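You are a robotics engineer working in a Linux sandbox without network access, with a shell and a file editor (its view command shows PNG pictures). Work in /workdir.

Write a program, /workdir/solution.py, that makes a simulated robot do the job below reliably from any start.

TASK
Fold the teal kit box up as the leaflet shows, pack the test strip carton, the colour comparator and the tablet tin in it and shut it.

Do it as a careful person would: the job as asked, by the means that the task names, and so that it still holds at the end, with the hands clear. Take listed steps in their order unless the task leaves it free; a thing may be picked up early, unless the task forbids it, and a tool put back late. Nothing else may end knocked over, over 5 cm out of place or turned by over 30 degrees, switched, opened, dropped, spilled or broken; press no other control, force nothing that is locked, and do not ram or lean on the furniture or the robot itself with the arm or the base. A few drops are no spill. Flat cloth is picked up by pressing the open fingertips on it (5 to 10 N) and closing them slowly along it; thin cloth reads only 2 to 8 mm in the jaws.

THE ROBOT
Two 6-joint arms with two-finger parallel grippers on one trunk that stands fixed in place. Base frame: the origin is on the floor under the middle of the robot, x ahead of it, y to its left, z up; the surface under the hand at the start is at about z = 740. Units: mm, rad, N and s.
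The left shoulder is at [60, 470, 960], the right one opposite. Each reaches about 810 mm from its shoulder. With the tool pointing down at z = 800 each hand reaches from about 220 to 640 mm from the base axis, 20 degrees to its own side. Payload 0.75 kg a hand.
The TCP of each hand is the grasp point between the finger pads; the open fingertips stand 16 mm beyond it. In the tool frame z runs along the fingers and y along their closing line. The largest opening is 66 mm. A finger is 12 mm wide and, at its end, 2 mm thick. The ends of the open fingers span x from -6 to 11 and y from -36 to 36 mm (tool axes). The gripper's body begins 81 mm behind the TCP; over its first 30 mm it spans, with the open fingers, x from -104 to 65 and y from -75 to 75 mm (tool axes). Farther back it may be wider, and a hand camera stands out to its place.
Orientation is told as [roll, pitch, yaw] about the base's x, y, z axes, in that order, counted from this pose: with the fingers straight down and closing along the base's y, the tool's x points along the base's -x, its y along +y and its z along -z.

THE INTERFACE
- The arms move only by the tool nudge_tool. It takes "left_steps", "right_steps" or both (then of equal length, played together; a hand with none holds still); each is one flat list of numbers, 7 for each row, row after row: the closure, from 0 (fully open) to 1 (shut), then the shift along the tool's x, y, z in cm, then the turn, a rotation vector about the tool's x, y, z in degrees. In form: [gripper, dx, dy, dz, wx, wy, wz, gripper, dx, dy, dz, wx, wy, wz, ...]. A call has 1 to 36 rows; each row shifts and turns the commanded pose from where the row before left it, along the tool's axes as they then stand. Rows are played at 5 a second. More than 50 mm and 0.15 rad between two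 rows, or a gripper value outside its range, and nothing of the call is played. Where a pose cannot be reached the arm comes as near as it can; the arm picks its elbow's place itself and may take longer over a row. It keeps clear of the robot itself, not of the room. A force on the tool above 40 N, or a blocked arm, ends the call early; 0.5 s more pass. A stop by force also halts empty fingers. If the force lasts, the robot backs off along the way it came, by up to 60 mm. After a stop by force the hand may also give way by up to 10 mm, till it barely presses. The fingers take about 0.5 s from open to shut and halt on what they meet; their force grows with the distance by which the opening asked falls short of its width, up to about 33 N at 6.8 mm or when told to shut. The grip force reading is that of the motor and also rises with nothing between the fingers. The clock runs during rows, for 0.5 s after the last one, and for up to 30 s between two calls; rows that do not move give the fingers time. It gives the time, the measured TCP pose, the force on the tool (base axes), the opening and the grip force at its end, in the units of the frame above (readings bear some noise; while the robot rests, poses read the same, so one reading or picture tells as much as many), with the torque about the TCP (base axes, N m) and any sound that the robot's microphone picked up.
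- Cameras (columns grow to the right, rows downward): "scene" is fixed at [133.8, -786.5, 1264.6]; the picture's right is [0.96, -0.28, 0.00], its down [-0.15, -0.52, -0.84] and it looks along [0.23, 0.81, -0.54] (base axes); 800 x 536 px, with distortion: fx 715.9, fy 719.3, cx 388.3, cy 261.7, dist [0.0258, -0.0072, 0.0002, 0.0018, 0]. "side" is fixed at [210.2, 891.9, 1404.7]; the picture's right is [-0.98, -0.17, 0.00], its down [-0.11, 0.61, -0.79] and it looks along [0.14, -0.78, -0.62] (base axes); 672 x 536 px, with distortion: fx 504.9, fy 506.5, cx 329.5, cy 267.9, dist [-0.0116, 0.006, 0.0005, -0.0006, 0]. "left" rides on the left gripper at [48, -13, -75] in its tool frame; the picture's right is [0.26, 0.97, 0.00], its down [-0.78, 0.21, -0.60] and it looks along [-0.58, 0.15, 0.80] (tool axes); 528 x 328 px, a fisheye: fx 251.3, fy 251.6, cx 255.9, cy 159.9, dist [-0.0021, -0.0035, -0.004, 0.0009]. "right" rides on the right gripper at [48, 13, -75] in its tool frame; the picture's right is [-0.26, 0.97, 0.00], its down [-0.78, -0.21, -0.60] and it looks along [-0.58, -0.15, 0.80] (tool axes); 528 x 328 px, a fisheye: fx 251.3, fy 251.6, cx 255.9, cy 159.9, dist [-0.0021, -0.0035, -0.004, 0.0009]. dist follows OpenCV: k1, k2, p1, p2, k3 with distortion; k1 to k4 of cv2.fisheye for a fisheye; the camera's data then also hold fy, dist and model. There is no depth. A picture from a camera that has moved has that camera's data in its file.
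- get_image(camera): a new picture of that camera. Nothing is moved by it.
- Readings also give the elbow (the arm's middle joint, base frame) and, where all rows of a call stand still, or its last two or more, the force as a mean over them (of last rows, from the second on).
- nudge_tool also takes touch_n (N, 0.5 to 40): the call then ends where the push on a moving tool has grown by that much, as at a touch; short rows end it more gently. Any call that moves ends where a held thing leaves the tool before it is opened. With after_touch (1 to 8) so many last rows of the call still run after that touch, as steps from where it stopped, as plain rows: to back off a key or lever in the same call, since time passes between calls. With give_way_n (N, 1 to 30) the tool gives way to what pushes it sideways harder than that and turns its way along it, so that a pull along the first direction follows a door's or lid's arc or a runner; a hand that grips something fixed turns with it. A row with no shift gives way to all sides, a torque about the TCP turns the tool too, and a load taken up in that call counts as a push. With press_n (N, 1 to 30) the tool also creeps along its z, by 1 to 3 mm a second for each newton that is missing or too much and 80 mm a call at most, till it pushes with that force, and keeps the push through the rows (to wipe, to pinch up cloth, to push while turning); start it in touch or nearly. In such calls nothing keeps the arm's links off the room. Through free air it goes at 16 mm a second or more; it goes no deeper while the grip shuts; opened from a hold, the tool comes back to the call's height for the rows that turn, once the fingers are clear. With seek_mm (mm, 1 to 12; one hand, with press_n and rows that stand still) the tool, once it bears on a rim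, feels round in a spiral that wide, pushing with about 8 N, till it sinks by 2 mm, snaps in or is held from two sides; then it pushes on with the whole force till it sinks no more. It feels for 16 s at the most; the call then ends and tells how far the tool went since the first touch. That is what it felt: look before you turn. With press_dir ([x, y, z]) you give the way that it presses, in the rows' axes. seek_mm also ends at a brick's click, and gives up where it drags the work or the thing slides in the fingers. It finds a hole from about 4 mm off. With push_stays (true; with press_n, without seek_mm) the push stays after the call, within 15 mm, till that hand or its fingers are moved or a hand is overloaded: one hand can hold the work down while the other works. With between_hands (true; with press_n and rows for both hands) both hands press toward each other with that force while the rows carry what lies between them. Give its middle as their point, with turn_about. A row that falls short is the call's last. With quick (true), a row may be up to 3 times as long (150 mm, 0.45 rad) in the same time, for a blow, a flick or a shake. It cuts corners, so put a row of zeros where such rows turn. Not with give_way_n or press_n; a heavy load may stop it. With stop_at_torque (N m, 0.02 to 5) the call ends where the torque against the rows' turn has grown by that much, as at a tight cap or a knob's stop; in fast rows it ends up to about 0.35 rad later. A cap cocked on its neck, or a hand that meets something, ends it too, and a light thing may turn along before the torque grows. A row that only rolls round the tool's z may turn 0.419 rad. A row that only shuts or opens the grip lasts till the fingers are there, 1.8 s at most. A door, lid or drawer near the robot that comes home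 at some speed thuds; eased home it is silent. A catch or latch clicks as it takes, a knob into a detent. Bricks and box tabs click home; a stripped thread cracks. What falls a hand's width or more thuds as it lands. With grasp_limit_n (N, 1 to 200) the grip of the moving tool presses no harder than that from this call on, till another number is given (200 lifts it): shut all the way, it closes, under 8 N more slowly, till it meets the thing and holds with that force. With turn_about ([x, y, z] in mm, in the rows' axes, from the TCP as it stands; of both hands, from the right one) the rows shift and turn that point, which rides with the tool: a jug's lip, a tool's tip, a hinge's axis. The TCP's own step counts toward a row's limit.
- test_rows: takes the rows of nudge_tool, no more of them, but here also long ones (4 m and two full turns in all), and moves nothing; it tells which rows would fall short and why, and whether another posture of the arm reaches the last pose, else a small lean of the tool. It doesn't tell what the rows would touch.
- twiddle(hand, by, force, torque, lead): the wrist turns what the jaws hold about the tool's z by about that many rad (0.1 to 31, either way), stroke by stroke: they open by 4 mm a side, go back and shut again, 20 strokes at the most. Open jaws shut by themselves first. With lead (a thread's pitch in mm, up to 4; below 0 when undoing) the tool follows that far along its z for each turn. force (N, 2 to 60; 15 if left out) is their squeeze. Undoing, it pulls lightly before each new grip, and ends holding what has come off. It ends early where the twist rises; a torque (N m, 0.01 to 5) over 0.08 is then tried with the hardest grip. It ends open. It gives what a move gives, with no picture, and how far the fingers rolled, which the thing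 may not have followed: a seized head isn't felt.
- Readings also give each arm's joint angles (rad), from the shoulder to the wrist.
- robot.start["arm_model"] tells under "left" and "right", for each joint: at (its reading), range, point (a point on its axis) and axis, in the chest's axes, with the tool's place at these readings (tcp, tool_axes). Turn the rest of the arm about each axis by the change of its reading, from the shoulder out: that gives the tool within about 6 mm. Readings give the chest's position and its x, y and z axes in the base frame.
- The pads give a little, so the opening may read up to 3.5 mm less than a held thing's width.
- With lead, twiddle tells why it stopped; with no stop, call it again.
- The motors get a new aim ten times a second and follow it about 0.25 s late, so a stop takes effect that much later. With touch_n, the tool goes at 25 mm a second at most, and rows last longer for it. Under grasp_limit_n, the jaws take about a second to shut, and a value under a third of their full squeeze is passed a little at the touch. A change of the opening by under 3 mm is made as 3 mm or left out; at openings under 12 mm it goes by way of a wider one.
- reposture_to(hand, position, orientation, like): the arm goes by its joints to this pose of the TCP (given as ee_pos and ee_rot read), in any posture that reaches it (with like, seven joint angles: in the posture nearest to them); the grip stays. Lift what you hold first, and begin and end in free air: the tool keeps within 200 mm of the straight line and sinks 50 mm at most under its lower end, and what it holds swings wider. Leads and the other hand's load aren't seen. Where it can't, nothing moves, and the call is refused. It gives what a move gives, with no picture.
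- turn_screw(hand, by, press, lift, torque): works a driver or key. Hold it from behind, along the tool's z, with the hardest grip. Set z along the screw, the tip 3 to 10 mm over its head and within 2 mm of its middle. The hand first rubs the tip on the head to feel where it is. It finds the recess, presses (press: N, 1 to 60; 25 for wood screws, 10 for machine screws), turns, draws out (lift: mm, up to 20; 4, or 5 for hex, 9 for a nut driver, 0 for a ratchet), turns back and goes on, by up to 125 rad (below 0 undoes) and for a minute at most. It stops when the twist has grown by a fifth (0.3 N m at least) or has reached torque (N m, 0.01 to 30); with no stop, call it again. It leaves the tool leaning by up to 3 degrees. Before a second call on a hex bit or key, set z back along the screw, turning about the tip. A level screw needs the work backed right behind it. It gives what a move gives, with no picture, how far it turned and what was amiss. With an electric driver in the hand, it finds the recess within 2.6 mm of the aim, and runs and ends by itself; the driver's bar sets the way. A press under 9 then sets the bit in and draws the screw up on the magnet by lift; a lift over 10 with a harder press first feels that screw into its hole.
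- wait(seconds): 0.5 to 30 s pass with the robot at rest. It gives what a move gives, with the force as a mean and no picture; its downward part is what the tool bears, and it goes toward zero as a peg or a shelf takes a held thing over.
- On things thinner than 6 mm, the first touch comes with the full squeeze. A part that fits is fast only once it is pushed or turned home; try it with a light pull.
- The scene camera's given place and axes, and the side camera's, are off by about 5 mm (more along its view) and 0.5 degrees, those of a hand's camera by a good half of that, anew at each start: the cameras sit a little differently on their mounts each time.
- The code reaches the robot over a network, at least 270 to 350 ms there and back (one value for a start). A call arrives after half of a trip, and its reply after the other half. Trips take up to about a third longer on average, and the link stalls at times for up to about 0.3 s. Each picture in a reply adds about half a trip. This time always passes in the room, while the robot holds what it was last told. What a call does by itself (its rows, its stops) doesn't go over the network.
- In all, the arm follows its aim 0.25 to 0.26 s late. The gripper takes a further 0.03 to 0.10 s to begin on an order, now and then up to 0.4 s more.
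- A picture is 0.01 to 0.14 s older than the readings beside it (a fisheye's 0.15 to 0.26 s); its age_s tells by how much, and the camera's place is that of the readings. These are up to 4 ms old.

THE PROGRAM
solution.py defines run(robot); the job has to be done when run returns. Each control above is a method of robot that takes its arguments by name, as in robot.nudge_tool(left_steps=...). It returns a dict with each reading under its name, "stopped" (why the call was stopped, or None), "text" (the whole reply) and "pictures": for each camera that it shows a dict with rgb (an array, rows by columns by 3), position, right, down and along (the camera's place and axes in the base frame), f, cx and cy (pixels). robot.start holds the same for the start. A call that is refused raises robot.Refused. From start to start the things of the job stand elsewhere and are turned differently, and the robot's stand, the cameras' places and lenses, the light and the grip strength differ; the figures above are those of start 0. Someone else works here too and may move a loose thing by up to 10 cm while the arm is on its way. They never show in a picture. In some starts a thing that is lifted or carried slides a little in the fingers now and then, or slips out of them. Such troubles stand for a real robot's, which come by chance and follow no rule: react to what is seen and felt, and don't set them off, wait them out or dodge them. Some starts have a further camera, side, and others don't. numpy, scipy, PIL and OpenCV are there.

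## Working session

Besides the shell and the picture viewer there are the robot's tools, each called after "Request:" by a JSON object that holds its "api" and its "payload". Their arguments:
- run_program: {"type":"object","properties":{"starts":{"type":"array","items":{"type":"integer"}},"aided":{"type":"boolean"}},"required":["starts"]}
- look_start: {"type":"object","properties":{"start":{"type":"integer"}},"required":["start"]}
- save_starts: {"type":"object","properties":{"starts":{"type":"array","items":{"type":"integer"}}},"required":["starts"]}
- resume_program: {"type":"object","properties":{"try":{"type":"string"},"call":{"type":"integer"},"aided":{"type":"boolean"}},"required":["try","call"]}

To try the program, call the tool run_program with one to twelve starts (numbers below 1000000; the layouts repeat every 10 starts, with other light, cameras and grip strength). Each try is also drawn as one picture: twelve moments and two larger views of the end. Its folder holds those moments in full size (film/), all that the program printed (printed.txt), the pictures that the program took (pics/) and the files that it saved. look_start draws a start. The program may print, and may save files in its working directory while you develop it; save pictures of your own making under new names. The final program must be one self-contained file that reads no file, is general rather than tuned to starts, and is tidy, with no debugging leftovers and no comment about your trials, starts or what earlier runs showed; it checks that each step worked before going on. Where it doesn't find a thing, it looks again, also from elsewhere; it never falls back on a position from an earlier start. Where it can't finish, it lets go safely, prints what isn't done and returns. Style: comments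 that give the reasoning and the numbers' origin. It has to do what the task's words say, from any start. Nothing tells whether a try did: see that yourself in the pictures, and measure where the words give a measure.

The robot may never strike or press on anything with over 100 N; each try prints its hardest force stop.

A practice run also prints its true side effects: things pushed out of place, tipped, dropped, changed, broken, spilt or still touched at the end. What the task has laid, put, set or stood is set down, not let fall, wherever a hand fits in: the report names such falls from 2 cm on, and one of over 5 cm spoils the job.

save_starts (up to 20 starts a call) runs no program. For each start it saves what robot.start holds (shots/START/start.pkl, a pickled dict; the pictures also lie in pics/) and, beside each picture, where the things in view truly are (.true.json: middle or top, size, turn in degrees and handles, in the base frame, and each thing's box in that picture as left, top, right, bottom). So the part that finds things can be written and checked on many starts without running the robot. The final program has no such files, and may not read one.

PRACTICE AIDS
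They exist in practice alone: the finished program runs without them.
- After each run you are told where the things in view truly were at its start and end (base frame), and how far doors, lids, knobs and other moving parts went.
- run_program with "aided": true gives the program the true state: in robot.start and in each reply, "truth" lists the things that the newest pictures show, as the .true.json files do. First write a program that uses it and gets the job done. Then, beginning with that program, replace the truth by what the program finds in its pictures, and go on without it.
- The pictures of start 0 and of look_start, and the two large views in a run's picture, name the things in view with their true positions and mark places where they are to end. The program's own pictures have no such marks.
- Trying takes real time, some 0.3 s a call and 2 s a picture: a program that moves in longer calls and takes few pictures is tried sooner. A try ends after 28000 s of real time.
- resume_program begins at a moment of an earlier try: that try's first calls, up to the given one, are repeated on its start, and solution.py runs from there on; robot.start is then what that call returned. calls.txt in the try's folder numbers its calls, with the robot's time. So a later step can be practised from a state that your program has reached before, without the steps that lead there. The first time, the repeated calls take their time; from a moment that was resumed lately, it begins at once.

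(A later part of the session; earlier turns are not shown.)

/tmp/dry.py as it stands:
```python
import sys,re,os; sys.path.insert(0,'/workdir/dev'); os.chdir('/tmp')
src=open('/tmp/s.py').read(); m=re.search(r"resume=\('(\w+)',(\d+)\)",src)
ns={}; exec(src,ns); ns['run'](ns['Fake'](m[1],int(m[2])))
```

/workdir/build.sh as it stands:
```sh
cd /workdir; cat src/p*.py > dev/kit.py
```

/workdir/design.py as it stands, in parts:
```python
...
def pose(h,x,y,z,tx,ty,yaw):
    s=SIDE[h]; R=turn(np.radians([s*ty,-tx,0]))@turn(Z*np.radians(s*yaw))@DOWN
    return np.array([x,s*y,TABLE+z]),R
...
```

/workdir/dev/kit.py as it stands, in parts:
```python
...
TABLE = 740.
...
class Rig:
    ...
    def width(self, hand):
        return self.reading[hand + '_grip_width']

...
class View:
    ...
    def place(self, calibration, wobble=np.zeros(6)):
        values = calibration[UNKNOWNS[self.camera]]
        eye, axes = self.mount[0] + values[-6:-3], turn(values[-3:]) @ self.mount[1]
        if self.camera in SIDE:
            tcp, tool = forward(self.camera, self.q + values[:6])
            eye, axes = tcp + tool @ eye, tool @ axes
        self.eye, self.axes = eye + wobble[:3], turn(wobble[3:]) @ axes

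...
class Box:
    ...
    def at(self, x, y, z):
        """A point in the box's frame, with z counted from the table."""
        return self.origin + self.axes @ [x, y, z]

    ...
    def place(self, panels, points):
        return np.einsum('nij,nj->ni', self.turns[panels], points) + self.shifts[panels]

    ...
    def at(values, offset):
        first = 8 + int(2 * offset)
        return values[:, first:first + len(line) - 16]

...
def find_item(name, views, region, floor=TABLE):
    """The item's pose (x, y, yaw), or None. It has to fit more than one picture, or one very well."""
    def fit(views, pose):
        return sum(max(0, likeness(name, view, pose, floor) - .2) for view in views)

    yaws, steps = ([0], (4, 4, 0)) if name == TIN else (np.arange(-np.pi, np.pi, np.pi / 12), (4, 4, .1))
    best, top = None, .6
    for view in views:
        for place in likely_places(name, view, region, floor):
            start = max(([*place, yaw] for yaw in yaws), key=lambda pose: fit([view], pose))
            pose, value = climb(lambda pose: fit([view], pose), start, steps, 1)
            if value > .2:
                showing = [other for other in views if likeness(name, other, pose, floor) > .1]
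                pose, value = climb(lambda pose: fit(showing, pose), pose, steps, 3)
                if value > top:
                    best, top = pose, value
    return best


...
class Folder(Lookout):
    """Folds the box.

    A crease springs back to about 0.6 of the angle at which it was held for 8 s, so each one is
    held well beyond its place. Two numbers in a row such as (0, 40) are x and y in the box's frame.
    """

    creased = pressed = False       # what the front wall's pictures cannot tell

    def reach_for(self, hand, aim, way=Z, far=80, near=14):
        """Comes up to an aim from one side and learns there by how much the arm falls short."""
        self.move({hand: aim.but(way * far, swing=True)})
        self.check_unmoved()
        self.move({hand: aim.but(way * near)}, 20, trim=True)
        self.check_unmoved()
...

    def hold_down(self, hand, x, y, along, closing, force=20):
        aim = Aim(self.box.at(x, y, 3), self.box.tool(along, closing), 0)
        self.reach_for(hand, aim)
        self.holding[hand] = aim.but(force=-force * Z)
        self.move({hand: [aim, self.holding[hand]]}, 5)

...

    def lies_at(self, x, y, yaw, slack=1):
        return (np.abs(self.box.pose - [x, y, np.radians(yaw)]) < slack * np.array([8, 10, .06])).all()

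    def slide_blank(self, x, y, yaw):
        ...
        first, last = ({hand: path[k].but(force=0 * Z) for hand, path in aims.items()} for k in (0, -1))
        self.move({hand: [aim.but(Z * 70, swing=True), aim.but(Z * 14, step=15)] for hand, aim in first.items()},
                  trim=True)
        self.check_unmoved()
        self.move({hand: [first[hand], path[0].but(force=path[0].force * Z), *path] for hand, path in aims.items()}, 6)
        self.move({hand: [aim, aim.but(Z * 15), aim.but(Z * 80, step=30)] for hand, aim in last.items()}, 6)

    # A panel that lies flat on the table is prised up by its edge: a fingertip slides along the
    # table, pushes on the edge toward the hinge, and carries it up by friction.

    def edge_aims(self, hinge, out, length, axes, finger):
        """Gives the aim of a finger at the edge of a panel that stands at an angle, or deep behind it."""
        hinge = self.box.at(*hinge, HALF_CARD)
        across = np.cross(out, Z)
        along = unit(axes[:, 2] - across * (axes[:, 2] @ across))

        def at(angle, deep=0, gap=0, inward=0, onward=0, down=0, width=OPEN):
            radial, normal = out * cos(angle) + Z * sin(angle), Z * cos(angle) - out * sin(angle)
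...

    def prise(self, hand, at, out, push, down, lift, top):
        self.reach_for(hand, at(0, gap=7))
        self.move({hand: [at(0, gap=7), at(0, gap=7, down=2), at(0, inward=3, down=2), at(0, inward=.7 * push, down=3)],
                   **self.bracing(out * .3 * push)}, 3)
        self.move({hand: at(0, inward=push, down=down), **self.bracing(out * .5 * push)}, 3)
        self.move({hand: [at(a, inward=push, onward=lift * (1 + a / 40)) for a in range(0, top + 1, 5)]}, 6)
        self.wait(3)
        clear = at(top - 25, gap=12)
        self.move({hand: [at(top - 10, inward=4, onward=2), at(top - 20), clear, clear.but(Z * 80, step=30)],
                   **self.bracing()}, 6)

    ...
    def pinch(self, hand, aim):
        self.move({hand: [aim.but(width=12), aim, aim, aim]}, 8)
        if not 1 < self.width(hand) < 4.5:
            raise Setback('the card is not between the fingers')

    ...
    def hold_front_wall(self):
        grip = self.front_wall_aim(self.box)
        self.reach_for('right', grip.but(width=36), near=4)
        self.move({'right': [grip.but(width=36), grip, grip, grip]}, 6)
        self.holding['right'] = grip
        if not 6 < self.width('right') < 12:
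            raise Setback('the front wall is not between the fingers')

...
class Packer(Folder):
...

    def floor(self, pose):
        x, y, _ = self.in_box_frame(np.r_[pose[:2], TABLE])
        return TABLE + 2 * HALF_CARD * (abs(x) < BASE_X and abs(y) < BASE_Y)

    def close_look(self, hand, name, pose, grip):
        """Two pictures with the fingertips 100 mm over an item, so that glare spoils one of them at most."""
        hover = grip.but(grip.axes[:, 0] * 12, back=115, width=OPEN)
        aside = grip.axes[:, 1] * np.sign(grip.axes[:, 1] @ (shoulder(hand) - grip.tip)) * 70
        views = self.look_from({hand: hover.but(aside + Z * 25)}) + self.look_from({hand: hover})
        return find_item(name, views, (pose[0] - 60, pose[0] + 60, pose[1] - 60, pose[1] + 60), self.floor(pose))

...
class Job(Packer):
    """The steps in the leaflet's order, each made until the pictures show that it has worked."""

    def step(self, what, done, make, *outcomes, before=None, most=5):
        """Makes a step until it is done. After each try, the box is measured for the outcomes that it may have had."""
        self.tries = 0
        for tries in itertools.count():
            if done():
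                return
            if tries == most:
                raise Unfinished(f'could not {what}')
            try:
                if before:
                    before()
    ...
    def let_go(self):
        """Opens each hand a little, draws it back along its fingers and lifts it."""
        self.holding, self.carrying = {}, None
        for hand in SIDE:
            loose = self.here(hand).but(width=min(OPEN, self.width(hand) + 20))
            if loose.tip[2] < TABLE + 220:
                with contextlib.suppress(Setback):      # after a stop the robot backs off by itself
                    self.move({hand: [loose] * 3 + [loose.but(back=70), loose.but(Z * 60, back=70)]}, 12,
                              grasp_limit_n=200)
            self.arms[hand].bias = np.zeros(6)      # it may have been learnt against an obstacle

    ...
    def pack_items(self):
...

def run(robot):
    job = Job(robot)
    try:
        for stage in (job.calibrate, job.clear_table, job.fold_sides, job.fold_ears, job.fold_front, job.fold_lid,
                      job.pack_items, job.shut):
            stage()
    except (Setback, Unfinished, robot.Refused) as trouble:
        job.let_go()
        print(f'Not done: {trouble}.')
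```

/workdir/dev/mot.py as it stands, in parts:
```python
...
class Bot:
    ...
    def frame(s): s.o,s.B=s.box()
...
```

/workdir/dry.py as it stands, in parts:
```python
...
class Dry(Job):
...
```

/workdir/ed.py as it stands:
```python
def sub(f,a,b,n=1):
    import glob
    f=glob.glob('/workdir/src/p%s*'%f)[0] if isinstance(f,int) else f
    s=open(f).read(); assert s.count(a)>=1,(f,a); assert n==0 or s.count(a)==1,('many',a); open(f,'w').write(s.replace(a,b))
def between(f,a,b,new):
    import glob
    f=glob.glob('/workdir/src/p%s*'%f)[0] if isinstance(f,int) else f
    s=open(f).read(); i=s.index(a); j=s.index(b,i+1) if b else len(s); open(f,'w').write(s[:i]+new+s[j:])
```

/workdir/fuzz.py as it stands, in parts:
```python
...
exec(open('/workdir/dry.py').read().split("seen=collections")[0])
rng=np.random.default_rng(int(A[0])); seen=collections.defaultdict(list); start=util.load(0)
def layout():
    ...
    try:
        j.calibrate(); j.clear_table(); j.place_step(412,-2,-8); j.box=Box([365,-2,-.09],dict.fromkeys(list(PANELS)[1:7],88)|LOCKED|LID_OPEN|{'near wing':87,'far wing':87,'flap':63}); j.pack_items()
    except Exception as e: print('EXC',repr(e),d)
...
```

```bash
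cd /workdir; python3 - <<'E'
from ed import *
between(7,"def run(robot):",None,'''def run(robot):
    job = Job(robot)
    stages = [('find the blank', job.calibrate), ('clear room for it', job.clear_table),
              ('fold the sides', job.fold_sides), ('fold the ears', job.fold_ears),
              ('fold the front wall', job.fold_front), ('fold the lid', job.fold_lid),
              ('pack the items', job.pack_items), ('shut the box', job.shut)]
    for done, (_, stage) in enumerate(stages):
        try:
            stage()
        except (Setback, Unfinished, robot.Refused) as trouble:
            job.let_go()
            print(f"Not done: {', '.join(what for what, _ in stages[done:])} ({trouble}).")
            return
''')
sub(7,"contextlib.suppress(Setback):      # after a stop the robot backs off by itself","contextlib.suppress(Setback, self.robot.Refused):      # after a stop the robot backs off by itself")
sub(7,'''    """The steps in the leaflet's order, each made until the pictures show that it has worked."""
''','''    """The steps in the leaflet's order, each made until the pictures show that it has worked.

    The least angle asked of a fold is the one at which the next step can take hold of it, or get past it.
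    """
''')
sub(5,'''    def hold_down(self, hand, x, y, along, closing, force=20):
''','''    def hold_down(self, hand, x, y, along, closing, force=20):
        """Pins the base to the table. With the joints' friction in the reading, 20 N stays under the stop at 40."""
''')
sub(5,'''    # table, pushes on the edge toward the hinge, and carries it up by friction.
''','''    # table, pushes on the edge toward the hinge, and carries it up by friction. So the push has to
    # be several times the lift, and it grows with each try.
''')
sub(5,'''    def prise(self, hand, at, out, push, down, lift, top):
''','''    def prise(self, hand, at, out, push, down, lift, top):
        """Starts 7 mm off the edge, which is twice what the calibration leaves in doubt, and lifts to the top angle."""
''')
sub(5,'''    A crease springs back to about 0.6 of the angle at which it was held for 8 s, so each one is
    held well beyond its place. Two numbers in a row such as (0, 40) are x and y in the box's frame.
''','''    A crease springs back to about 0.6 of the angle at which it was held for 8 s, so each one is
    held well beyond its place. Places are given in the box's frame, and follow from the blank's
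    outline and the fingers' size.
''')
sub(5,'''        if not 1 < self.width(hand) < 4.5:
''','''        if not 1 < self.width(hand) < 4.5:      # one layer of card, less the pads' give
''')
sub(5,'''        if not 6 < self.width('right') < 12:
''','''        if not 6 < self.width('right') < 12:    # the double wall, less the pads' give
''')
sub(5,'''    def lies_at(self, x, y, yaw, slack=1):
''','''    def lies_at(self, x, y, yaw, slack=1):
        """The tolerances are about what a drag by two fingertips can keep."""
''')
sub(3,'''    """The item's pose (x, y, yaw), or None. It has to fit more than one picture, or one very well."""
''','''    """The item's pose (x, y, yaw), or None.

    Other things reach a likeness of about 0.4 and the item itself 0.7 or more, so it has to fit two
    pictures, or one very well.
    """
''')
sub(6,'''    def close_look(self, hand, name, pose, grip):''','''    def close_look(self, hand, name, pose, grip):''')
sub(6,'''    def floor(self, pose):
''','''    def floor(self, pose):
        """The level on which an item lies there: the table, or the box's base."""
''')
sub('fuzz.py',"rng=np.random","""_sb=Dry.shift_box
def sb(s,x,y,yaw):
    o=s.box; _sb(s,x,y,yaw)
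    for n,p in s.real.items():
        l=(np.r_[p[:2],TABLE]-o.origin)@o.axes
        if abs(l[0])<100 and abs(l[1])<80: s.real[n]=np.r_[s.box.at(*l)[:2],p[2]+s.box.pose[2]-o.pose[2]]
Dry.shift_box=sb
def jolt(j):
    for n,p in j.items.items():
        while True:
            q=p+np.r_[rng.uniform(-95,95,2),rng.uniform(-3,3)]
            if 225<q[0]<600 and not -170<q[1]<350 and np.hypot(*(q-p)[:2])<100: break
        j.items[n]=j.real[n]=q
    return ' '.join(I(p*[1,1,57]) for p in j.items.values())
rng=np.random""")
sub('fuzz.py',"; j.pack_items()","; f.warn=[]; d=jolt(j); j.pack_items()")
E
sh build.sh; awk 'length>120{print FILENAME":"FNR": "$0}' src/p*.py | cut -c1-200; (timeout 560 python3 fuzz.py 3 40 > /tmp/f1.txt 2>&1 &  timeout 560 python3 fuzz.py 4 40 > /tmp/f2.txt 2>&1; wait); cat /tmp/f1.txt /tmp/f2.txt | cut -c1-220 | head -30
```

```text
504,400,-119 235,-364,-196 420,-357,-67 :: pick_up:1448 r body=0.00 | pick_up:1450 r body=0.00 | move_item:1417 r body=0.00
472,-418,27 255,-480,116 433,416,96 :: pick_up:1448 r body=6.23 | pick_up:1450 r body=6.23 | move_item:1417 r body=8.78
230,-354,95 501,-494,-9 555,390,-74 :: pick_up:1444 r body=0.00 | pick_up:1448 r body=0.00 | pick_up:1450 r body=3.59 | move_item:1417 r body=5.78
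253,412,69 458,-600,244 372,-411,-242 :: pick_up:1444 l body=7.01 | pick_up:1448 l body=0.00 | pick_up:1450 l body=4.17
334,-316,178 252,604,-301 362,458,20 :: pick_up:1444 l body=9.79 | pick_up:1448 l body=2.54 | pick_up:1450 l body=3.71 | move_item:1417 l body=8.40
466,-300,154 562,-459,-93 228,637,193 :: pick_up:1444 l body=5.00 | pick_up:1448 l body=0.00 | pick_up:1450 l body=0.00 | move_item:1417 l body=0.00
327,-472,-155 249,-420,179 528,508,-170 :: pick_up:1448 r body=0.23 | pick_up:1450 r body=0.23 | move_item:1417 r body=2.70
564,-410,42 386,-275,-38 543,538,297 :: move_item:1417 l j5=0.20
361,550,7 514,-412,-132 261,-531,-137 :: pick_up:1448 r body=9.14 | pick_up:1450 r body=9.14
```

```bash
cd /workdir && ls && cat build.sh && wc -l src/*.py && sh build.sh && wc -l dev/kit.py && cat solution.py | head -40
```

```text
build.sh
cal.py
cal2.py
design.py
dev
dry.py
ed.py
fuzz.py
l.sh
log.txt
off.py
pics
runs
s.py
same.py
sh.py
shots
solution.py
src
start0
sv.py
t1.py
t2.py
t3.py
t4.py
util.py
v
cd /workdir; cat src/p*.py > dev/kit.py
  293 src/p1_arms.py
  325 src/p2_sight.py
  192 src/p3_things.py
   95 src/p4_job.py
  435 src/p5_folds.py
  202 src/p6_items.py
  166 src/p7_main.py
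 1708 total
1708 dev/kit.py
import sys; sys.path.insert(0,'/workdir/dev')
from devjob import *
class Ab(Dev):
    cuts=[11,13]; k=0
    def shut_lid(s): s.k=0; log(s.n,'SHUT try'); super().shut_lid()
    def move(s,paths,*a,**k):
        try: super().move(paths,*a,**k)
        finally:
            if sys._getframe(1).f_code.co_name=='swing_lid': s.view('scene'); log(s.n,sys._getframe(1).f_lineno,s.changes())
        if sys._getframe(1).f_code.co_name=='shut_lid':
            s.k+=1
            if s.cuts and s.k+3==s.cuts[0]:
                s.cuts=s.cuts[1:]; s.view('scene'); log(s.n,'CUT',s.changes()); raise Setback('cut')
def run(robot):
    s=Ab.__new__(Ab); s.robot=robot; s.setup(('069_start38',537)); s.verbose=0; s.tries=0
    try: s.shut()
    except (Setback,Unfinished) as e: log(e)
    finally: log('END',' '.join(f'{AB[k]}={a:.0f}' for k,a in s.A.items())); s.save()
```

```bash
cd /workdir && cp dev/kit.py solution.py && cat src/p1_arms.py
```

```text
"""Folds the teal kit box, packs the carton, the comparator and the tin, and shuts it.

The flat blank, whose outline is known, first serves as a chart on which the arms and the cameras
are calibrated. Every fold is then made by one hand while the other holds the box, and is checked
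by fitting a hinged model of the box to new pictures. A step that has not worked is made again.

Lengths are in mm and forces in N. Joint angles and the box's yaw are in rad, all other angles in
degrees.
"""
import contextlib
import copy
import itertools
import re

import cv2
import numpy as np
from scipy.spatial.transform import Rotation

TABLE = 740.
X, Y, Z = np.eye(3)
SIDE = {'left': 1, 'right': -1}


class Setback(Exception):
    """A step has gone wrong in a way that a fresh look and another try may mend."""


class Unfinished(Exception):
    """The job cannot be brought to its end."""


def sin(degrees):
    return np.sin(np.radians(degrees))


def cos(degrees):
    return np.cos(np.radians(degrees))


def unit(v):
    return np.asarray(v, float) / np.linalg.norm(v)


def turn(rotation_vector):
    return cv2.Rodrigues(np.asarray(rotation_vector, float))[0]


def turn_vector(matrix):
    return Rotation.from_matrix(matrix).as_rotvec()


def wrap(angle, period=2 * np.pi):
    return (angle + period / 2) % period - period / 2


def tool_axes(along, closing):
    """The tool's axes as columns, from the way the fingers point and, roughly, close."""
    z = unit(along)
    y = unit(closing - z * np.dot(closing, z))
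    return np.stack([np.cross(y, z), y, z], 1)


# ---------------------------------------------------------------------------------- the arms

# The links as robot.start['arm_model'] gives them. The upper arm is cranked by 60 mm in 300.
UPPER_ARM, CRANK, FOREARM, HAND = np.hypot(60, 300), np.arctan2(60, 300), 300., 200.
LOWEST = np.array([-3.054, -1.815, .035, -3.054, -1.833, -3.054])
HIGHEST = np.array([3.054, 1.222, 3.107, 3.054, 2.199, 3.054])
FINGERTIP, OPEN = 16., 66.
DOWN = tool_axes(-Z, Y)
# Each joint's stiffness (N m/rad), and how far friction leaves it behind its command (rad).
# Both follow from the gap between command and reading, with and without a load.
STIFFNESS = np.array([85., 260, 225, 36, 56, 20])
STICTION = np.array([3, 11, 10, 4, 3, 4]) * 1e-3


def shoulder(hand):
    return np.array([60., 470 * SIDE[hand], 960])


def forward(hand, q):
    """The TCP and the tool's axes at the joint angles q."""
    side = SIDE[hand]
    azimuth = turn(-side * q[0] * Z)
    forearm = azimuth @ turn((q[1] + q[2]) * Y)
    wrist = shoulder(hand) + azimuth @ turn((q[1] + CRANK) * Y) @ Z * UPPER_ARM + forearm @ Z * FOREARM
    axes = forearm @ turn(-side * q[3] * Z) @ turn(q[4] * Y) @ turn(-side * q[5] * Z)
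    return wrist + axes[:, 2] * HAND, axes


def inverse(hand, tcp, axes):
    """The joint angles for a pose, with the elbow up and the wrist bent as it is at the start."""
    side = SIDE[hand]
    w = tcp - axes[:, 2] * HAND - shoulder(hand)
    azimuth, slope = np.arctan2(w[1], w[0]), np.arctan2(np.hypot(w[0], w[1]), w[2])
    d = min(np.linalg.norm(w), UPPER_ARM + FOREARM - 1)
    upper = slope - np.arccos((UPPER_ARM ** 2 + d * d - FOREARM ** 2) / (2 * UPPER_ARM * d))
    fore = slope + np.arccos((FOREARM ** 2 + d * d - UPPER_ARM ** 2) / (2 * FOREARM * d))
    m = (turn(azimuth * Z) @ turn(fore * Y)).T @ axes
    return np.array([-side * azimuth, upper - CRANK, fore - upper + CRANK, -side * np.arctan2(m[1, 2], m[0, 2]),
                     np.arccos(np.clip(m[2, 2], -1, 1)), -side * np.arctan2(m[2, 1], -m[2, 0])])


def fingertips(hand, q):
    """The point midway between the fingertips, and the tool's axes."""
    tcp, axes = forward(hand, q)
    return tcp + axes[:, 2] * FINGERTIP, axes


def within_reach(hand, tip, axes):
    """The arm is straight at 606 mm from shoulder to wrist; near that it cannot follow a path."""
    return np.linalg.norm(tip - axes[:, 2] * (HAND + FINGERTIP) - shoulder(hand)) < 585


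def upright(hand, tip, axes=DOWN):
    """The least lean of a downward tool, as a rotation, that brings a point within reach."""
    across = unit(np.cross(tip - shoulder(hand), Z))
    for degrees in range(60):
        lean = turn(across * np.radians(degrees))
        if within_reach(hand, tip, lean @ axes):
            return lean
    raise Unfinished('a thing lies out of reach')


class Aim:
    """A pose and an opening for one hand, and the force that it is to exert there.

    The point is midway between the fingertips or, with finger = 1 or -1, the tip on that side of
    the tool's y. The hand goes there in a straight line, or joint by joint with swing.
    """

    def __init__(self, point, axes, width, force=0 * Z, finger=0, swing=False, step=None):
        self.tip = point - axes[:, 1] * finger * width / 2
        self.axes, self.width, self.force, self.swing, self.step = axes, width, force, swing, step

    def but(self, shift=0 * Z, back=0, **changes):
        """The same aim, shifted, drawn back along the fingers or otherwise changed."""
        other = copy.copy(self)
        other.tip = self.tip + shift - self.axes[:, 2] * back
        vars(other).update(changes)
        return other

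    def flipped(self):
        """The same aim with the two fingers changing places."""
        return self.but(axes=self.axes * [-1, -1, 1])

    def joints(self, hand):
        return inverse(hand, self.tip - self.axes[:, 2] * FINGERTIP, self.axes)


class Arm:
    """Turns true joint angles and a wanted force into the command that a soft arm needs."""

    def __init__(self, hand, reading):
        self.hand = hand
        self.offsets = np.zeros(6)      # true joint angles less read ones
        self.restart(reading)

    def read_pose(self, reading):
        axes = Rotation.from_euler('xyz', reading[self.hand + '_ee_rot']).as_matrix() @ DOWN
        return np.array(reading[self.hand + '_ee_pos'], float), axes

    def read_joints(self, reading):
        return inverse(self.hand, *self.read_pose(reading))

    def restart(self, reading):
        """At the start and after any stop, the robot counts rows from where the hand is."""
        self.commanded = self.read_pose(reading)
        self.q = self.read_joints(reading) + self.offsets
        self.heading, self.bias, self.force = np.zeros(6), np.zeros(6), np.zeros(3)
        self.width = self.ordered_width = reading[self.hand + '_grip_width']

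    def command(self):
        """The read joint angles to ask for: ahead by the friction, and beyond by the load's give."""
        torque = np.zeros(6)
        if self.force.any():
            tip = fingertips(self.hand, self.q)[0]
            levers = [(fingertips(self.hand, self.q + 1e-3 * e)[0] - tip) for e in np.eye(6)]
            torque = np.array(levers) @ self.force
        return self.q - self.offsets + STICTION * self.heading + torque / STIFFNESS + self.bias

    def reached(self, reading):
        return fingertips(self.hand, self.read_joints(reading) + self.offsets)[0]

    def trim(self, reading):
        """Takes what the arm falls short of its aim into a bias, so that the next move makes up for it.

        In free air that is 14 mm at the most.
        """
        if np.linalg.norm(self.reached(reading) - fingertips(self.hand, self.q)[0]) > 22:
            raise Setback(f'something is in the way of the {self.hand} hand')
        before = self.command()
        self.q = self.read_joints(reading) + self.offsets
        self.bias = self.bias + before - self.command()

    def rows_needed(self, aim, step):
        tip, axes = fingertips(self.hand, self.q)
        step = aim.step or step
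        return max(np.linalg.norm(aim.tip - tip) / step,
                   np.linalg.norm(turn_vector(axes.T @ aim.axes)) / min(.12, step / 120),
                   np.linalg.norm(aim.force - self.force) / 3,
                   np.abs(aim.joints(self.hand) - self.q).max() / .07 if aim.swing else 0)

    def plan(self, aim, count):
        """That many rows of nudge_tool, which lead to the aim."""
        q0, force0, width0 = self.q, self.force, self.width
        tip0, axes0 = fingertips(self.hand, q0)
        rows = []
        for u in np.arange(1, count + 1) / count:
            if aim.swing:
                q = q0 + u * (aim.joints(self.hand) - q0)
            else:
                axes = axes0 @ turn(u * turn_vector(axes0.T @ aim.axes))
                q = inverse(self.hand, tip0 + u * (aim.tip - tip0) - axes[:, 2] * FINGERTIP, axes)
            self.heading = np.clip(self.heading + (q - self.q) / .002, -1, 1)
            self.q = q
            self.force = force0 + u * (aim.force - force0)
            self.width = width0 + u * (aim.width - width0)
            # The gripper garbles changes of under 3 mm, so it gets none of under 4 on the way.
            if u == 1 or min(abs(self.width - self.ordered_width), abs(aim.width - self.width)) >= 4:
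                self.ordered_width = self.width
            (tcp0, was), (tcp, now) = self.commanded, forward(self.hand, self.command())
            shift, twist = was.T @ (tcp - tcp0), turn_vector(was.T @ now)
            # What would pass a row's limits, 50 mm and 0.15 rad, is left to the next row.
            share = 1 / max(1, np.linalg.norm(shift) / 49, np.linalg.norm(twist) / .147)
            self.commanded = tcp0 + was @ shift * share, was @ turn(twist * share)
            closure = np.clip(1 - self.ordered_width / OPEN, 0, 1)
            rows.append(np.r_[closure, shift * share / 10, np.degrees(twist * share)].tolist())
        return rows


class Rig:
    """The robot's two arms, moved together."""

    def __init__(self, robot):
        self.robot, self.reading = robot, robot.start
        self.arms = {hand: Arm(hand, robot.start) for hand in SIDE}
        self.holding = {}       # the aim of a hand that holds the box down
        self.carrying = None    # the hand that has an item in it
        self.clicks = 0

    def call(self, control, **arguments):
        reply = getattr(self.robot, control)(**arguments)
        if 'left_ee_pos' in reply:
            self.reading = reply
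        self.clicks += str(reply.get('heard', '')).count('click')
        return reply

    def wait(self, seconds):
        self.call('wait', seconds=seconds)

    def width(self, hand):
        return self.reading[hand + '_grip_width']

    def here(self, hand):
        """The hand's present aim, without a force."""
        arm = self.arms[hand]
        return Aim(*fingertips(hand, arm.q), arm.width)

    def trim(self, *hands):
        for hand in hands:
            self.arms[hand].trim(self.reading)

    def move(self, paths, step=30, trim=False, **options):
        """Leads each hand in paths through its aims, in step with the other, by step mm a row."""
        paths = {hand: path if isinstance(path, list) else [path] for hand, path in paths.items()}
        rows, legs = {hand: [] for hand in paths}, []
        for leg in range(max(map(len, paths.values()))):
            aims = {hand: path[min(leg, len(path) - 1)] for hand, path in paths.items()}
            count = int(np.ceil(max(1, *(self.arms[h].rows_needed(aim, step) for h, aim in aims.items())) - 1e-6))
            legs += [leg] * count
            for hand, aim in aims.items():
                rows[hand] += self.arms[hand].plan(aim, count)
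        for first in range(0, len(legs), 36):
            steps = {hand + '_steps': sum(rows[hand][first:first + 36], []) for hand in paths}
            reply = self.call('nudge_tool', **steps, **options)
            stopped = reply['stopped']
            if not stopped and not any('out of reach' in key for key in reply):
                continue
            for hand, arm in self.arms.items():
                if stopped or hand in paths:
                    arm.restart(reply)
            # Card that slides between the fingers counts as a held thing lost, and does no harm.
            row = re.search(r'row (\d+)', stopped or '')
            if not row or 'left the tool' not in stopped or self.carrying:
                raise Setback(stopped or 'a pose was out of reach')
            if self.holding and not self.holding.keys() & paths.keys():
                self.move(self.holding)
            leg = legs[min(first + int(row[1]), len(legs)) - 1]
            rest = {hand: path[min(leg, len(path) - 1):] for hand, path in paths.items()}
            return self.move(rest, step, trim, **options)
        if trim:
            self.trim(*(hand for hand in paths if hand not in self.holding))
```

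```bash
cd /workdir && cat src/p2_sight.py
```

```text
# ------------------------------------------------------------------------------- the cameras

# What is calibrated: for each arm its six joint offsets and the shift and turn of its camera on
# the mount, then the shift and turn of the scene camera. The spreads are those that the robot's
# description gives: hands off by 2 to 6 degrees, cameras by 5 mm and 0.5 degrees or half of that.
UNKNOWNS = {'left': np.arange(12), 'right': np.arange(12, 24), 'scene': np.arange(24, 30)}
SPREAD = np.array(([.015] * 3 + [.04] * 3 + [3] * 3 + [.005] * 3) * 2 + [6] * 3 + [.01] * 3)


def camera_pose(picture):
    axes = np.stack([picture['right'], picture['down'], picture['along']], 1)
    return np.array(picture['position'], float), Rotation.from_matrix(axes).as_matrix()


def camera_mount(arm, start):
    """A hand camera's place and axes in its tool's frame."""
    (tcp, tool), (eye, axes) = arm.read_pose(start), camera_pose(start['pictures'][arm.hand])
    return tool.T @ (eye - tcp), tool.T @ axes


class View:
    """One picture, and the place of its camera under a calibration."""

    def __init__(self, camera, picture, mounts, calibration):
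        self.camera, self.picture = camera, picture
        self.mount = camera_pose(picture)
        if camera in SIDE:
            (eye, axes), self.mount = self.mount, mounts[camera]
            tool = axes @ self.mount[1].T
            self.q = inverse(camera, eye - tool @ self.mount[0], tool)
        self.place(calibration)
        self.rgb = cv2.GaussianBlur(picture['rgb'].astype(np.float32), (0, 0), .6)
        self.grey = self.rgb.mean(2)
        self.teal = (self.rgb[..., 1] + self.rgb[..., 2]) / 2 - self.rgb[..., 0]
        # As a share of the brightness, teal is over 0.4 in light and shade, and the table near 0.
        self.tealness = self.teal / (self.grey + 15)
        # The robot is black. Its patches hide the scene; thin dark lines are cut edges of card.
        dark = ((self.rgb.max(2) < 80) & (self.tealness < .25)).astype(np.uint8)
        self.hidden = cv2.dilate(cv2.morphologyEx(dark, cv2.MORPH_OPEN, np.ones((6, 6))), np.ones((5, 5)))

    def place(self, calibration, wobble=np.zeros(6)):
        values = calibration[UNKNOWNS[self.camera]]
        eye, axes = self.mount[0] + values[-6:-3], turn(values[-3:]) @ self.mount[1]
        if self.camera in SIDE:
            tcp, tool = forward(self.camera, self.q + values[:6])
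            eye, axes = tcp + tool @ eye, tool @ axes
        self.eye, self.axes = eye + wobble[:3], turn(wobble[3:]) @ axes

    def project(self, points):
        p, k = self.picture, self.picture['dist']
        x, y, z = np.moveaxis((points - self.eye) @ self.axes, -1, 0)
        if p['model'] == 'fisheye':
            r = np.hypot(x, y) + 1e-9
            angle = np.minimum(np.arctan2(r, z), 1.6)
            gain = angle * np.polyval([k[3], k[2], k[1], k[0], 1], angle * angle) / r
            u, v = x * gain, y * gain
        else:
            a, b = x / np.maximum(z, 1), y / np.maximum(z, 1)
            r2 = np.minimum(a * a + b * b, 2)
            gain = np.polyval([k[4], k[1], k[0], 1], r2)
            u = a * gain + 2 * k[2] * a * b + k[3] * (r2 + 2 * a * a)
            v = b * gain + 2 * k[3] * a * b + k[2] * (r2 + 2 * b * b)
        return np.stack([p['f'] * u + p['cx'], p['fy'] * v + p['cy']], -1)

    def plan(self, image, xs, ys, z, outside=0):
        """An image of this view as seen from straight above, on the level z: rows along y, columns along x."""
        x, y = np.meshgrid(xs, ys)
        return sample(image, self.project(np.stack([x, y, np.full(x.shape, z)], -1)), outside)


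def sample(image, pixels, outside=0):
    return cv2.remap(image, pixels.astype(np.float32), None, cv2.INTER_LINEAR, borderValue=(outside,) * 3)


def climb(score, start, steps, halvings):
    """The best point near start, found by trying steps along each axis and then halving them."""
    best, top = np.array(start, float), score(np.array(start, float))
    for level in range(halvings + 1):
        for _ in range(12):
            before = top
            for change in np.r_[np.diag(steps), -np.diag(steps)] / 2 ** level:
                value = score(best + change)
                if value > top:
                    best, top = best + change, value
            if top == before:
                break
    return best, top


# ----------------------------------------------------------------------------------- the box

def mirrored(outline, sx=-1, sy=1):
    return [(sx * x, sy * y) for x, y in outline]


def symmetric(half):
    return half + mirrored(half)[::-1]


# The blank as measured in rectified pictures. The origin is the middle of the base; x runs across,
# away from the robot, and y toward the lid. The card is 3 mm thick and hinges about its middle.
HALF_CARD = 1.5
BASE_X, BASE_Y, WALL = 101.5, 81.5, 53.
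EAR_Y, LID_Y, FLAP_Y, WING_X, INNER_END = 78.3, 134.5, 287.7, 96.7, -192.5
_SIDE = [(BASE_X, -EAR_Y), (BASE_X + WALL, -EAR_Y), (BASE_X + WALL, EAR_Y), (BASE_X, EAR_Y)]
_EAR = [(104, EAR_Y), (153, EAR_Y), (153, 120), (143, 137), (104, 137)]
_WING = [(WING_X, 139.5), (109, 146), (124.5, 160), (141.5, 190), (141.5, 266), (WING_X, 283.7)]
PANELS = {      # its parent, a point on its hinge, the axis about which it folds up, its outline
    'base': (None, None, None, symmetric([(BASE_X, -BASE_Y), (BASE_X, BASE_Y)])),
    'near side': ('base', (-BASE_X, 0), Y, mirrored(_SIDE)),
    'far side': ('base', (BASE_X, 0), -Y, _SIDE),
    'near front ear': ('near side', (0, -EAR_Y), -X, mirrored(_EAR, -1, -1)),
    'far front ear': ('far side', (0, -EAR_Y), -X, mirrored(_EAR, 1, -1)),
    'near back ear': ('near side', (0, EAR_Y), X, mirrored(_EAR)),
    'far back ear': ('far side', (0, EAR_Y), X, _EAR),
    'front wall': ('base', (0, -BASE_Y), -X, symmetric([(BASE_X, -BASE_Y), (BASE_X, -134.5)])),
    'wall top': ('front wall', (0, -134.5), -X, symmetric([(98, -134.5), (98, -141.4)])),
    'inner wall': ('wall top', (0, -141.4), -X, symmetric([(98, -141.4), (96, INNER_END)])),
    'back wall': ('base', (0, BASE_Y), X, symmetric([(BASE_X, BASE_Y), (BASE_X, LID_Y)])),
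    'lid': ('back wall', (0, LID_Y), X, symmetric([(WING_X, LID_Y), (WING_X, FLAP_Y)])),
    'near wing': ('lid', (-WING_X, 0), Y, mirrored(_WING)),
    'far wing': ('lid', (WING_X, 0), -Y, _WING),
    'flap': ('lid', (0, FLAP_Y), X, symmetric([(91.5, FLAP_Y), (80, 332.7)])),
}
INDEX = {name: i for i, name in enumerate(PANELS)}


def edge_tables():
    """Each panel's edges as half planes, and points every 5 mm along them.

    A point's row holds its panel, whether the card is cut there, its place, and the directions
    along the edge and out of the panel.
    """
    planes, points = np.zeros((len(PANELS), 6, 3)), []
    for name, (_, _, _, outline) in PANELS.items():
        corners = np.c_[np.array(outline, float), np.zeros(len(outline))]
        hinges = [(np.r_[p[1], 0], p[2]) for other, p in PANELS.items() if p[0] and name in (other, p[0])]
        for k, (a, b) in enumerate(zip(corners, np.roll(corners, -1, 0))):
            along, length = unit(b - a), np.linalg.norm(b - a)
            out = np.cross(along, Z)
            out *= np.sign(out @ (a - corners.mean(0)))
            planes[INDEX[name], k] = out[0], out[1], out @ a
            cut = all(np.abs(np.cross([a - p, b - p], axis)).max() > .1 for p, axis in hinges)
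            for u in np.linspace(3, length - 3, int(length / 5)):
                p = a + along * u
                on_tab = p[1] < INNER_END + 1 and 35 < abs(p[0]) < 75
                if not on_tab:
                    points.append(np.r_[INDEX[name], cut, p, along, out])
    return planes, np.array(points)


HALF_PLANES, EDGE_POINTS = edge_tables()


class Box:
    """The box's pose on the table (x, y, yaw) and the angle of each fold."""

    def __init__(self, pose, angles=()):
        self.pose = np.array(pose, float)
        self.angles = dict.fromkeys(list(PANELS)[1:], 0.) | dict(angles)
        self.origin, self.axes = np.r_[self.pose[:2], TABLE], turn(self.pose[2] * Z)
        turns, shifts = [self.axes], [self.origin + HALF_CARD * Z]
        for name, angle in self.angles.items():
            parent, point, axis, _ = PANELS[name]
            fold, point = turn(axis * np.radians(angle)), np.r_[point, 0]
            turns.append(turns[INDEX[parent]] @ fold)
            shifts.append(shifts[INDEX[parent]] + turns[INDEX[parent]] @ (point - fold @ point))
        self.turns, self.shifts = np.array(turns), np.array(shifts)

    def folded(self, angles):
        return Box(self.pose, self.angles | angles)

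    def at(self, x, y, z):
        """A point in the box's frame, with z counted from the table."""
        return self.origin + self.axes @ [x, y, z]

    def tool(self, along, closing):
        return self.axes @ tool_axes(along, closing)

    def on(self, panel, x, y, z=0):
        """Where a point of the flat blank has got to with its panel; z is -1.5 on the outer face."""
        return self.shifts[INDEX[panel]] + self.turns[INDEX[panel]] @ [x, y, z]

    def place(self, panels, points):
        return np.einsum('nij,nj->ni', self.turns[panels], points) + self.shifts[panels]

    def first_hit(self, eye, points, skip):
        """Where each ray from the eye first meets a panel other than skip, as a share of the way to its point."""
        start = np.einsum('pji,pj->pi', self.turns, eye - self.shifts)[:, None]
        way = (points - eye) @ self.turns
        share = (np.sign(start[..., 2]) * HALF_CARD - start[..., 2]) / (way[..., 2] + 1e-9)
        hit = start[..., :2] + share[..., None] * way[..., :2]
        inside = (hit @ HALF_PLANES[..., :2].transpose(0, 2, 1) <= HALF_PLANES[:, None, :, 2]).all(2)
        return np.where(inside & (share > 0) & (np.arange(len(PANELS))[:, None] != skip), share, np.inf).min(0)


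def cover(view, box):
    """How well the box's shadow in the picture covers teal and spares the rest; a wide but coarse measure."""
    if not hasattr(view, 'votes'):
        view.votes = (np.where(view.tealness > .3, 1, -1) * (view.hidden == 0))[::3, ::3]
    shadow = np.zeros(view.votes.shape, np.uint8)
    rows = EDGE_POINTS[::2]
    panels = rows[:, 0].astype(int)
    pixels = np.clip(view.project(box.place(panels, rows[:, 2:5])) / 3, -2000, 2000)
    for i in range(len(PANELS)):
        cv2.fillPoly(shadow, [(pixels[panels == i] * 8).astype(np.int32)], 1, shift=3)
    return view.votes[shadow > 0].sum()


def expected_edges(view, box, only=None):
    """The edge points at which this view should show a teal face ending.

    It ends against the table, or against the brown cut edge where that faces the camera. Gives
    the points' panels and places on them, their pixels, and the way out of the face there.
    """
    rows = EDGE_POINTS if only is None else EDGE_POINTS[np.isin(EDGE_POINTS[:, 0], only)]
    panels, cut, flat = rows[:, 0].astype(int), rows[:, 1] > 0, rows[:, 2:5].copy()
    flat[:, 2] = HALF_CARD * np.sign(np.einsum('pj,pj->p', view.eye - box.shifts, box.turns[:, :, 2]))[panels]
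    points = box.place(panels, flat)
    along, out = (box.place(panels, flat + rows[:, k:k + 3]) - points for k in (5, 8))
    distance = np.linalg.norm(points - view.eye, axis=1)[:, None]
    ray, pixel_mm = (points - view.eye) / distance, distance / view.picture['f']
    across = np.cross(along, ray)
    size = np.linalg.norm(across, axis=1)
    across /= size[:, None] + 1e-9
    facing = np.sum(across * out, 1)
    across *= np.sign(facing)[:, None] * pixel_mm
    cut_shows = cut & (-np.sum(ray * out, 1) * 2 * HALF_CARD > .9 * pixel_mm[:, 0] * size)
    pixels = view.project(points)
    keep = (size > .2) & ((np.abs(facing) > .12) | cut_shows)
    keep &= ((pixels > 3) & (pixels < np.array(view.grey.shape[::-1]) - 4)).all(1)
    keep[keep] = view.hidden[tuple(pixels[keep, ::-1].round().astype(int).T)] == 0
    keep[keep] = box.first_hit(view.eye, points[keep], panels[keep]) > .99
    behind = [box.first_hit(view.eye, (points + k * across)[keep], panels[keep]) for k in (1.5, 4)]
    keep[keep] = (np.minimum(*behind) == np.inf) | (cut_shows[keep] & (np.minimum(*behind) > 1.01))
    tangent = view.project(points + along) - pixels
    normal = tangent[:, ::-1] * [1, -1] / (np.linalg.norm(tangent, axis=1)[:, None] + 1e-9)
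    normal *= np.sign(np.sum(normal * (view.project(points + across) - pixels), 1))[:, None]
    return panels[keep], flat[keep], pixels[keep], normal[keep]


def find_edges(view, pixels, normals, reach):
    """How many pixels along each normal, within reach, a teal face ends; nan where none does."""
    if not len(pixels):
        return np.zeros(0)
    line = np.arange(-reach - 4, reach + 4.1, .5)
    grid = pixels[:, None] + normals[:, None] * line[:, None]
    teal, tealness, hidden = sample(view.teal, grid), sample(view.tealness, grid), sample(view.hidden, grid, 1)

    def at(values, offset):
        first = 8 + int(2 * offset)
        return values[:, first:first + len(line) - 16]

    fall = at(teal, -1) - at(teal, 1)
    beyond = np.min([at(tealness, k) for k in (1, 2, 3)], 0)
    strength = fall / (np.maximum(at(teal, -3), 0) + 10)
    good = (at(tealness, -3) > .3) & (beyond < .6 * at(tealness, -3)) & (strength > .2)
    good &= (at(hidden, -4) + at(hidden, 0) + at(hidden, 4)) == 0
    good[:, 1:-1] &= (fall[:, 1:-1] >= fall[:, :-2]) & (fall[:, 1:-1] > fall[:, 2:])
    good[:, [0, -1]] = False
    offsets, n = line[8:-8], np.arange(len(pixels))
    best = np.argmax(good * np.minimum(strength, .6) * np.exp(-(offsets / reach) ** 2), 1).clip(1, len(offsets) - 2)
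    before, peak, after = (fall[n, best + k] for k in (-1, 0, 1))
    between = .25 * (before - after) / np.minimum(before - 2 * peak + after, -1e-6)
    return np.where(good[n, best], offsets[best] + between, np.nan)


def evidence(views, box, reach, only=None):
    """How many of the expected edge points are found, counting the near ones most, and how many are expected."""
    found = expected = 0
    for view in views:
        _, _, pixels, normals = expected_edges(view, box, only)
        found += np.nansum(np.exp(-(find_edges(view, pixels, normals, reach) / reach) ** 2))
        expected += len(pixels)
    return found, expected


def fit_box(views, box, calibration, folds=(), learn=False, reaches=(10, 7, 4, 3, 3)):
    """Fits the pose, the named folds and, with learn, the calibration to the edges in the views.

    Each camera may also wobble by 0.7 mm and 0.1 degrees, for what the arm's model leaves out.
    All unknowns are counted in units of their spread, so that what no view shows stays as it was.
    """
    first_wobble = 33 + len(folds)
    spread = np.r_[SPREAD, 30, 30, .15, [15] * len(folds), ([.7] * 3 + [.0017] * 3) * len(views)]
    start = np.r_[calibration, box.pose, [box.angles[name] for name in folds], np.zeros(6 * len(views))]
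    prior = np.r_[np.zeros(30), start[30:]] if learn else start

    def box_of(values):
        return Box(values[30:33], box.angles | dict(zip(folds, values[33:first_wobble])))

    values, nudge = start, 1e-3
    for reach in reaches:
        now = box_of(values)
        varied = {k: box_of(values + nudge * spread * (np.arange(len(spread)) == k)) for k in range(30, first_wobble)}
        slopes, misses = [], []
        for i, view in enumerate(views):
            wobble = np.arange(6) + first_wobble + 6 * i
            view.place(values, values[wobble])
            panels, flat, pixels, normals = expected_edges(view, now)
            offsets = find_edges(view, pixels, normals, reach)
            found = ~np.isnan(offsets)
            panels, flat, pixels, normals, offsets = (a[found] for a in (panels, flat, pixels, normals, offsets))
            slope = np.zeros((len(pixels), len(spread)))
            for k in [*varied, *wobble, *(UNKNOWNS[view.camera] if learn else ())]:
                other = values + nudge * spread * (np.arange(len(spread)) == k)
                view.place(other, other[wobble])
                shift = view.project(varied.get(k, now).place(panels, flat)) - pixels
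                slope[:, k] = np.sum(shift * normals, 1) / nudge
            slopes.append(slope)
            misses.append(offsets)
        slope, miss, step = np.concatenate(slopes), np.concatenate(misses), np.zeros(len(spread))
        for tolerance in np.maximum(.7, reach * np.array([1, .5, .3, .2, .2])):
            # Neighbouring points share their errors, so each counts as if it were 2 pixels uncertain.
            weight = 1 / (1 + ((slope @ step - miss) / tolerance) ** 2) / 2 ** 2
            information = slope.T @ (slope * weight[:, None]) + np.eye(len(spread))
            step = np.linalg.solve(information, slope.T @ (weight * miss) - (values - prior) / spread)
        values = values + step * spread
    for i, view in enumerate(views):
        view.place(values, values[first_wobble + 6 * i:][:6])
    box = box_of(values)
    box.doubt = dict(zip(folds, (np.sqrt(np.diag(np.linalg.inv(information))) * spread)[33:]))
    return box, values[:30]
```

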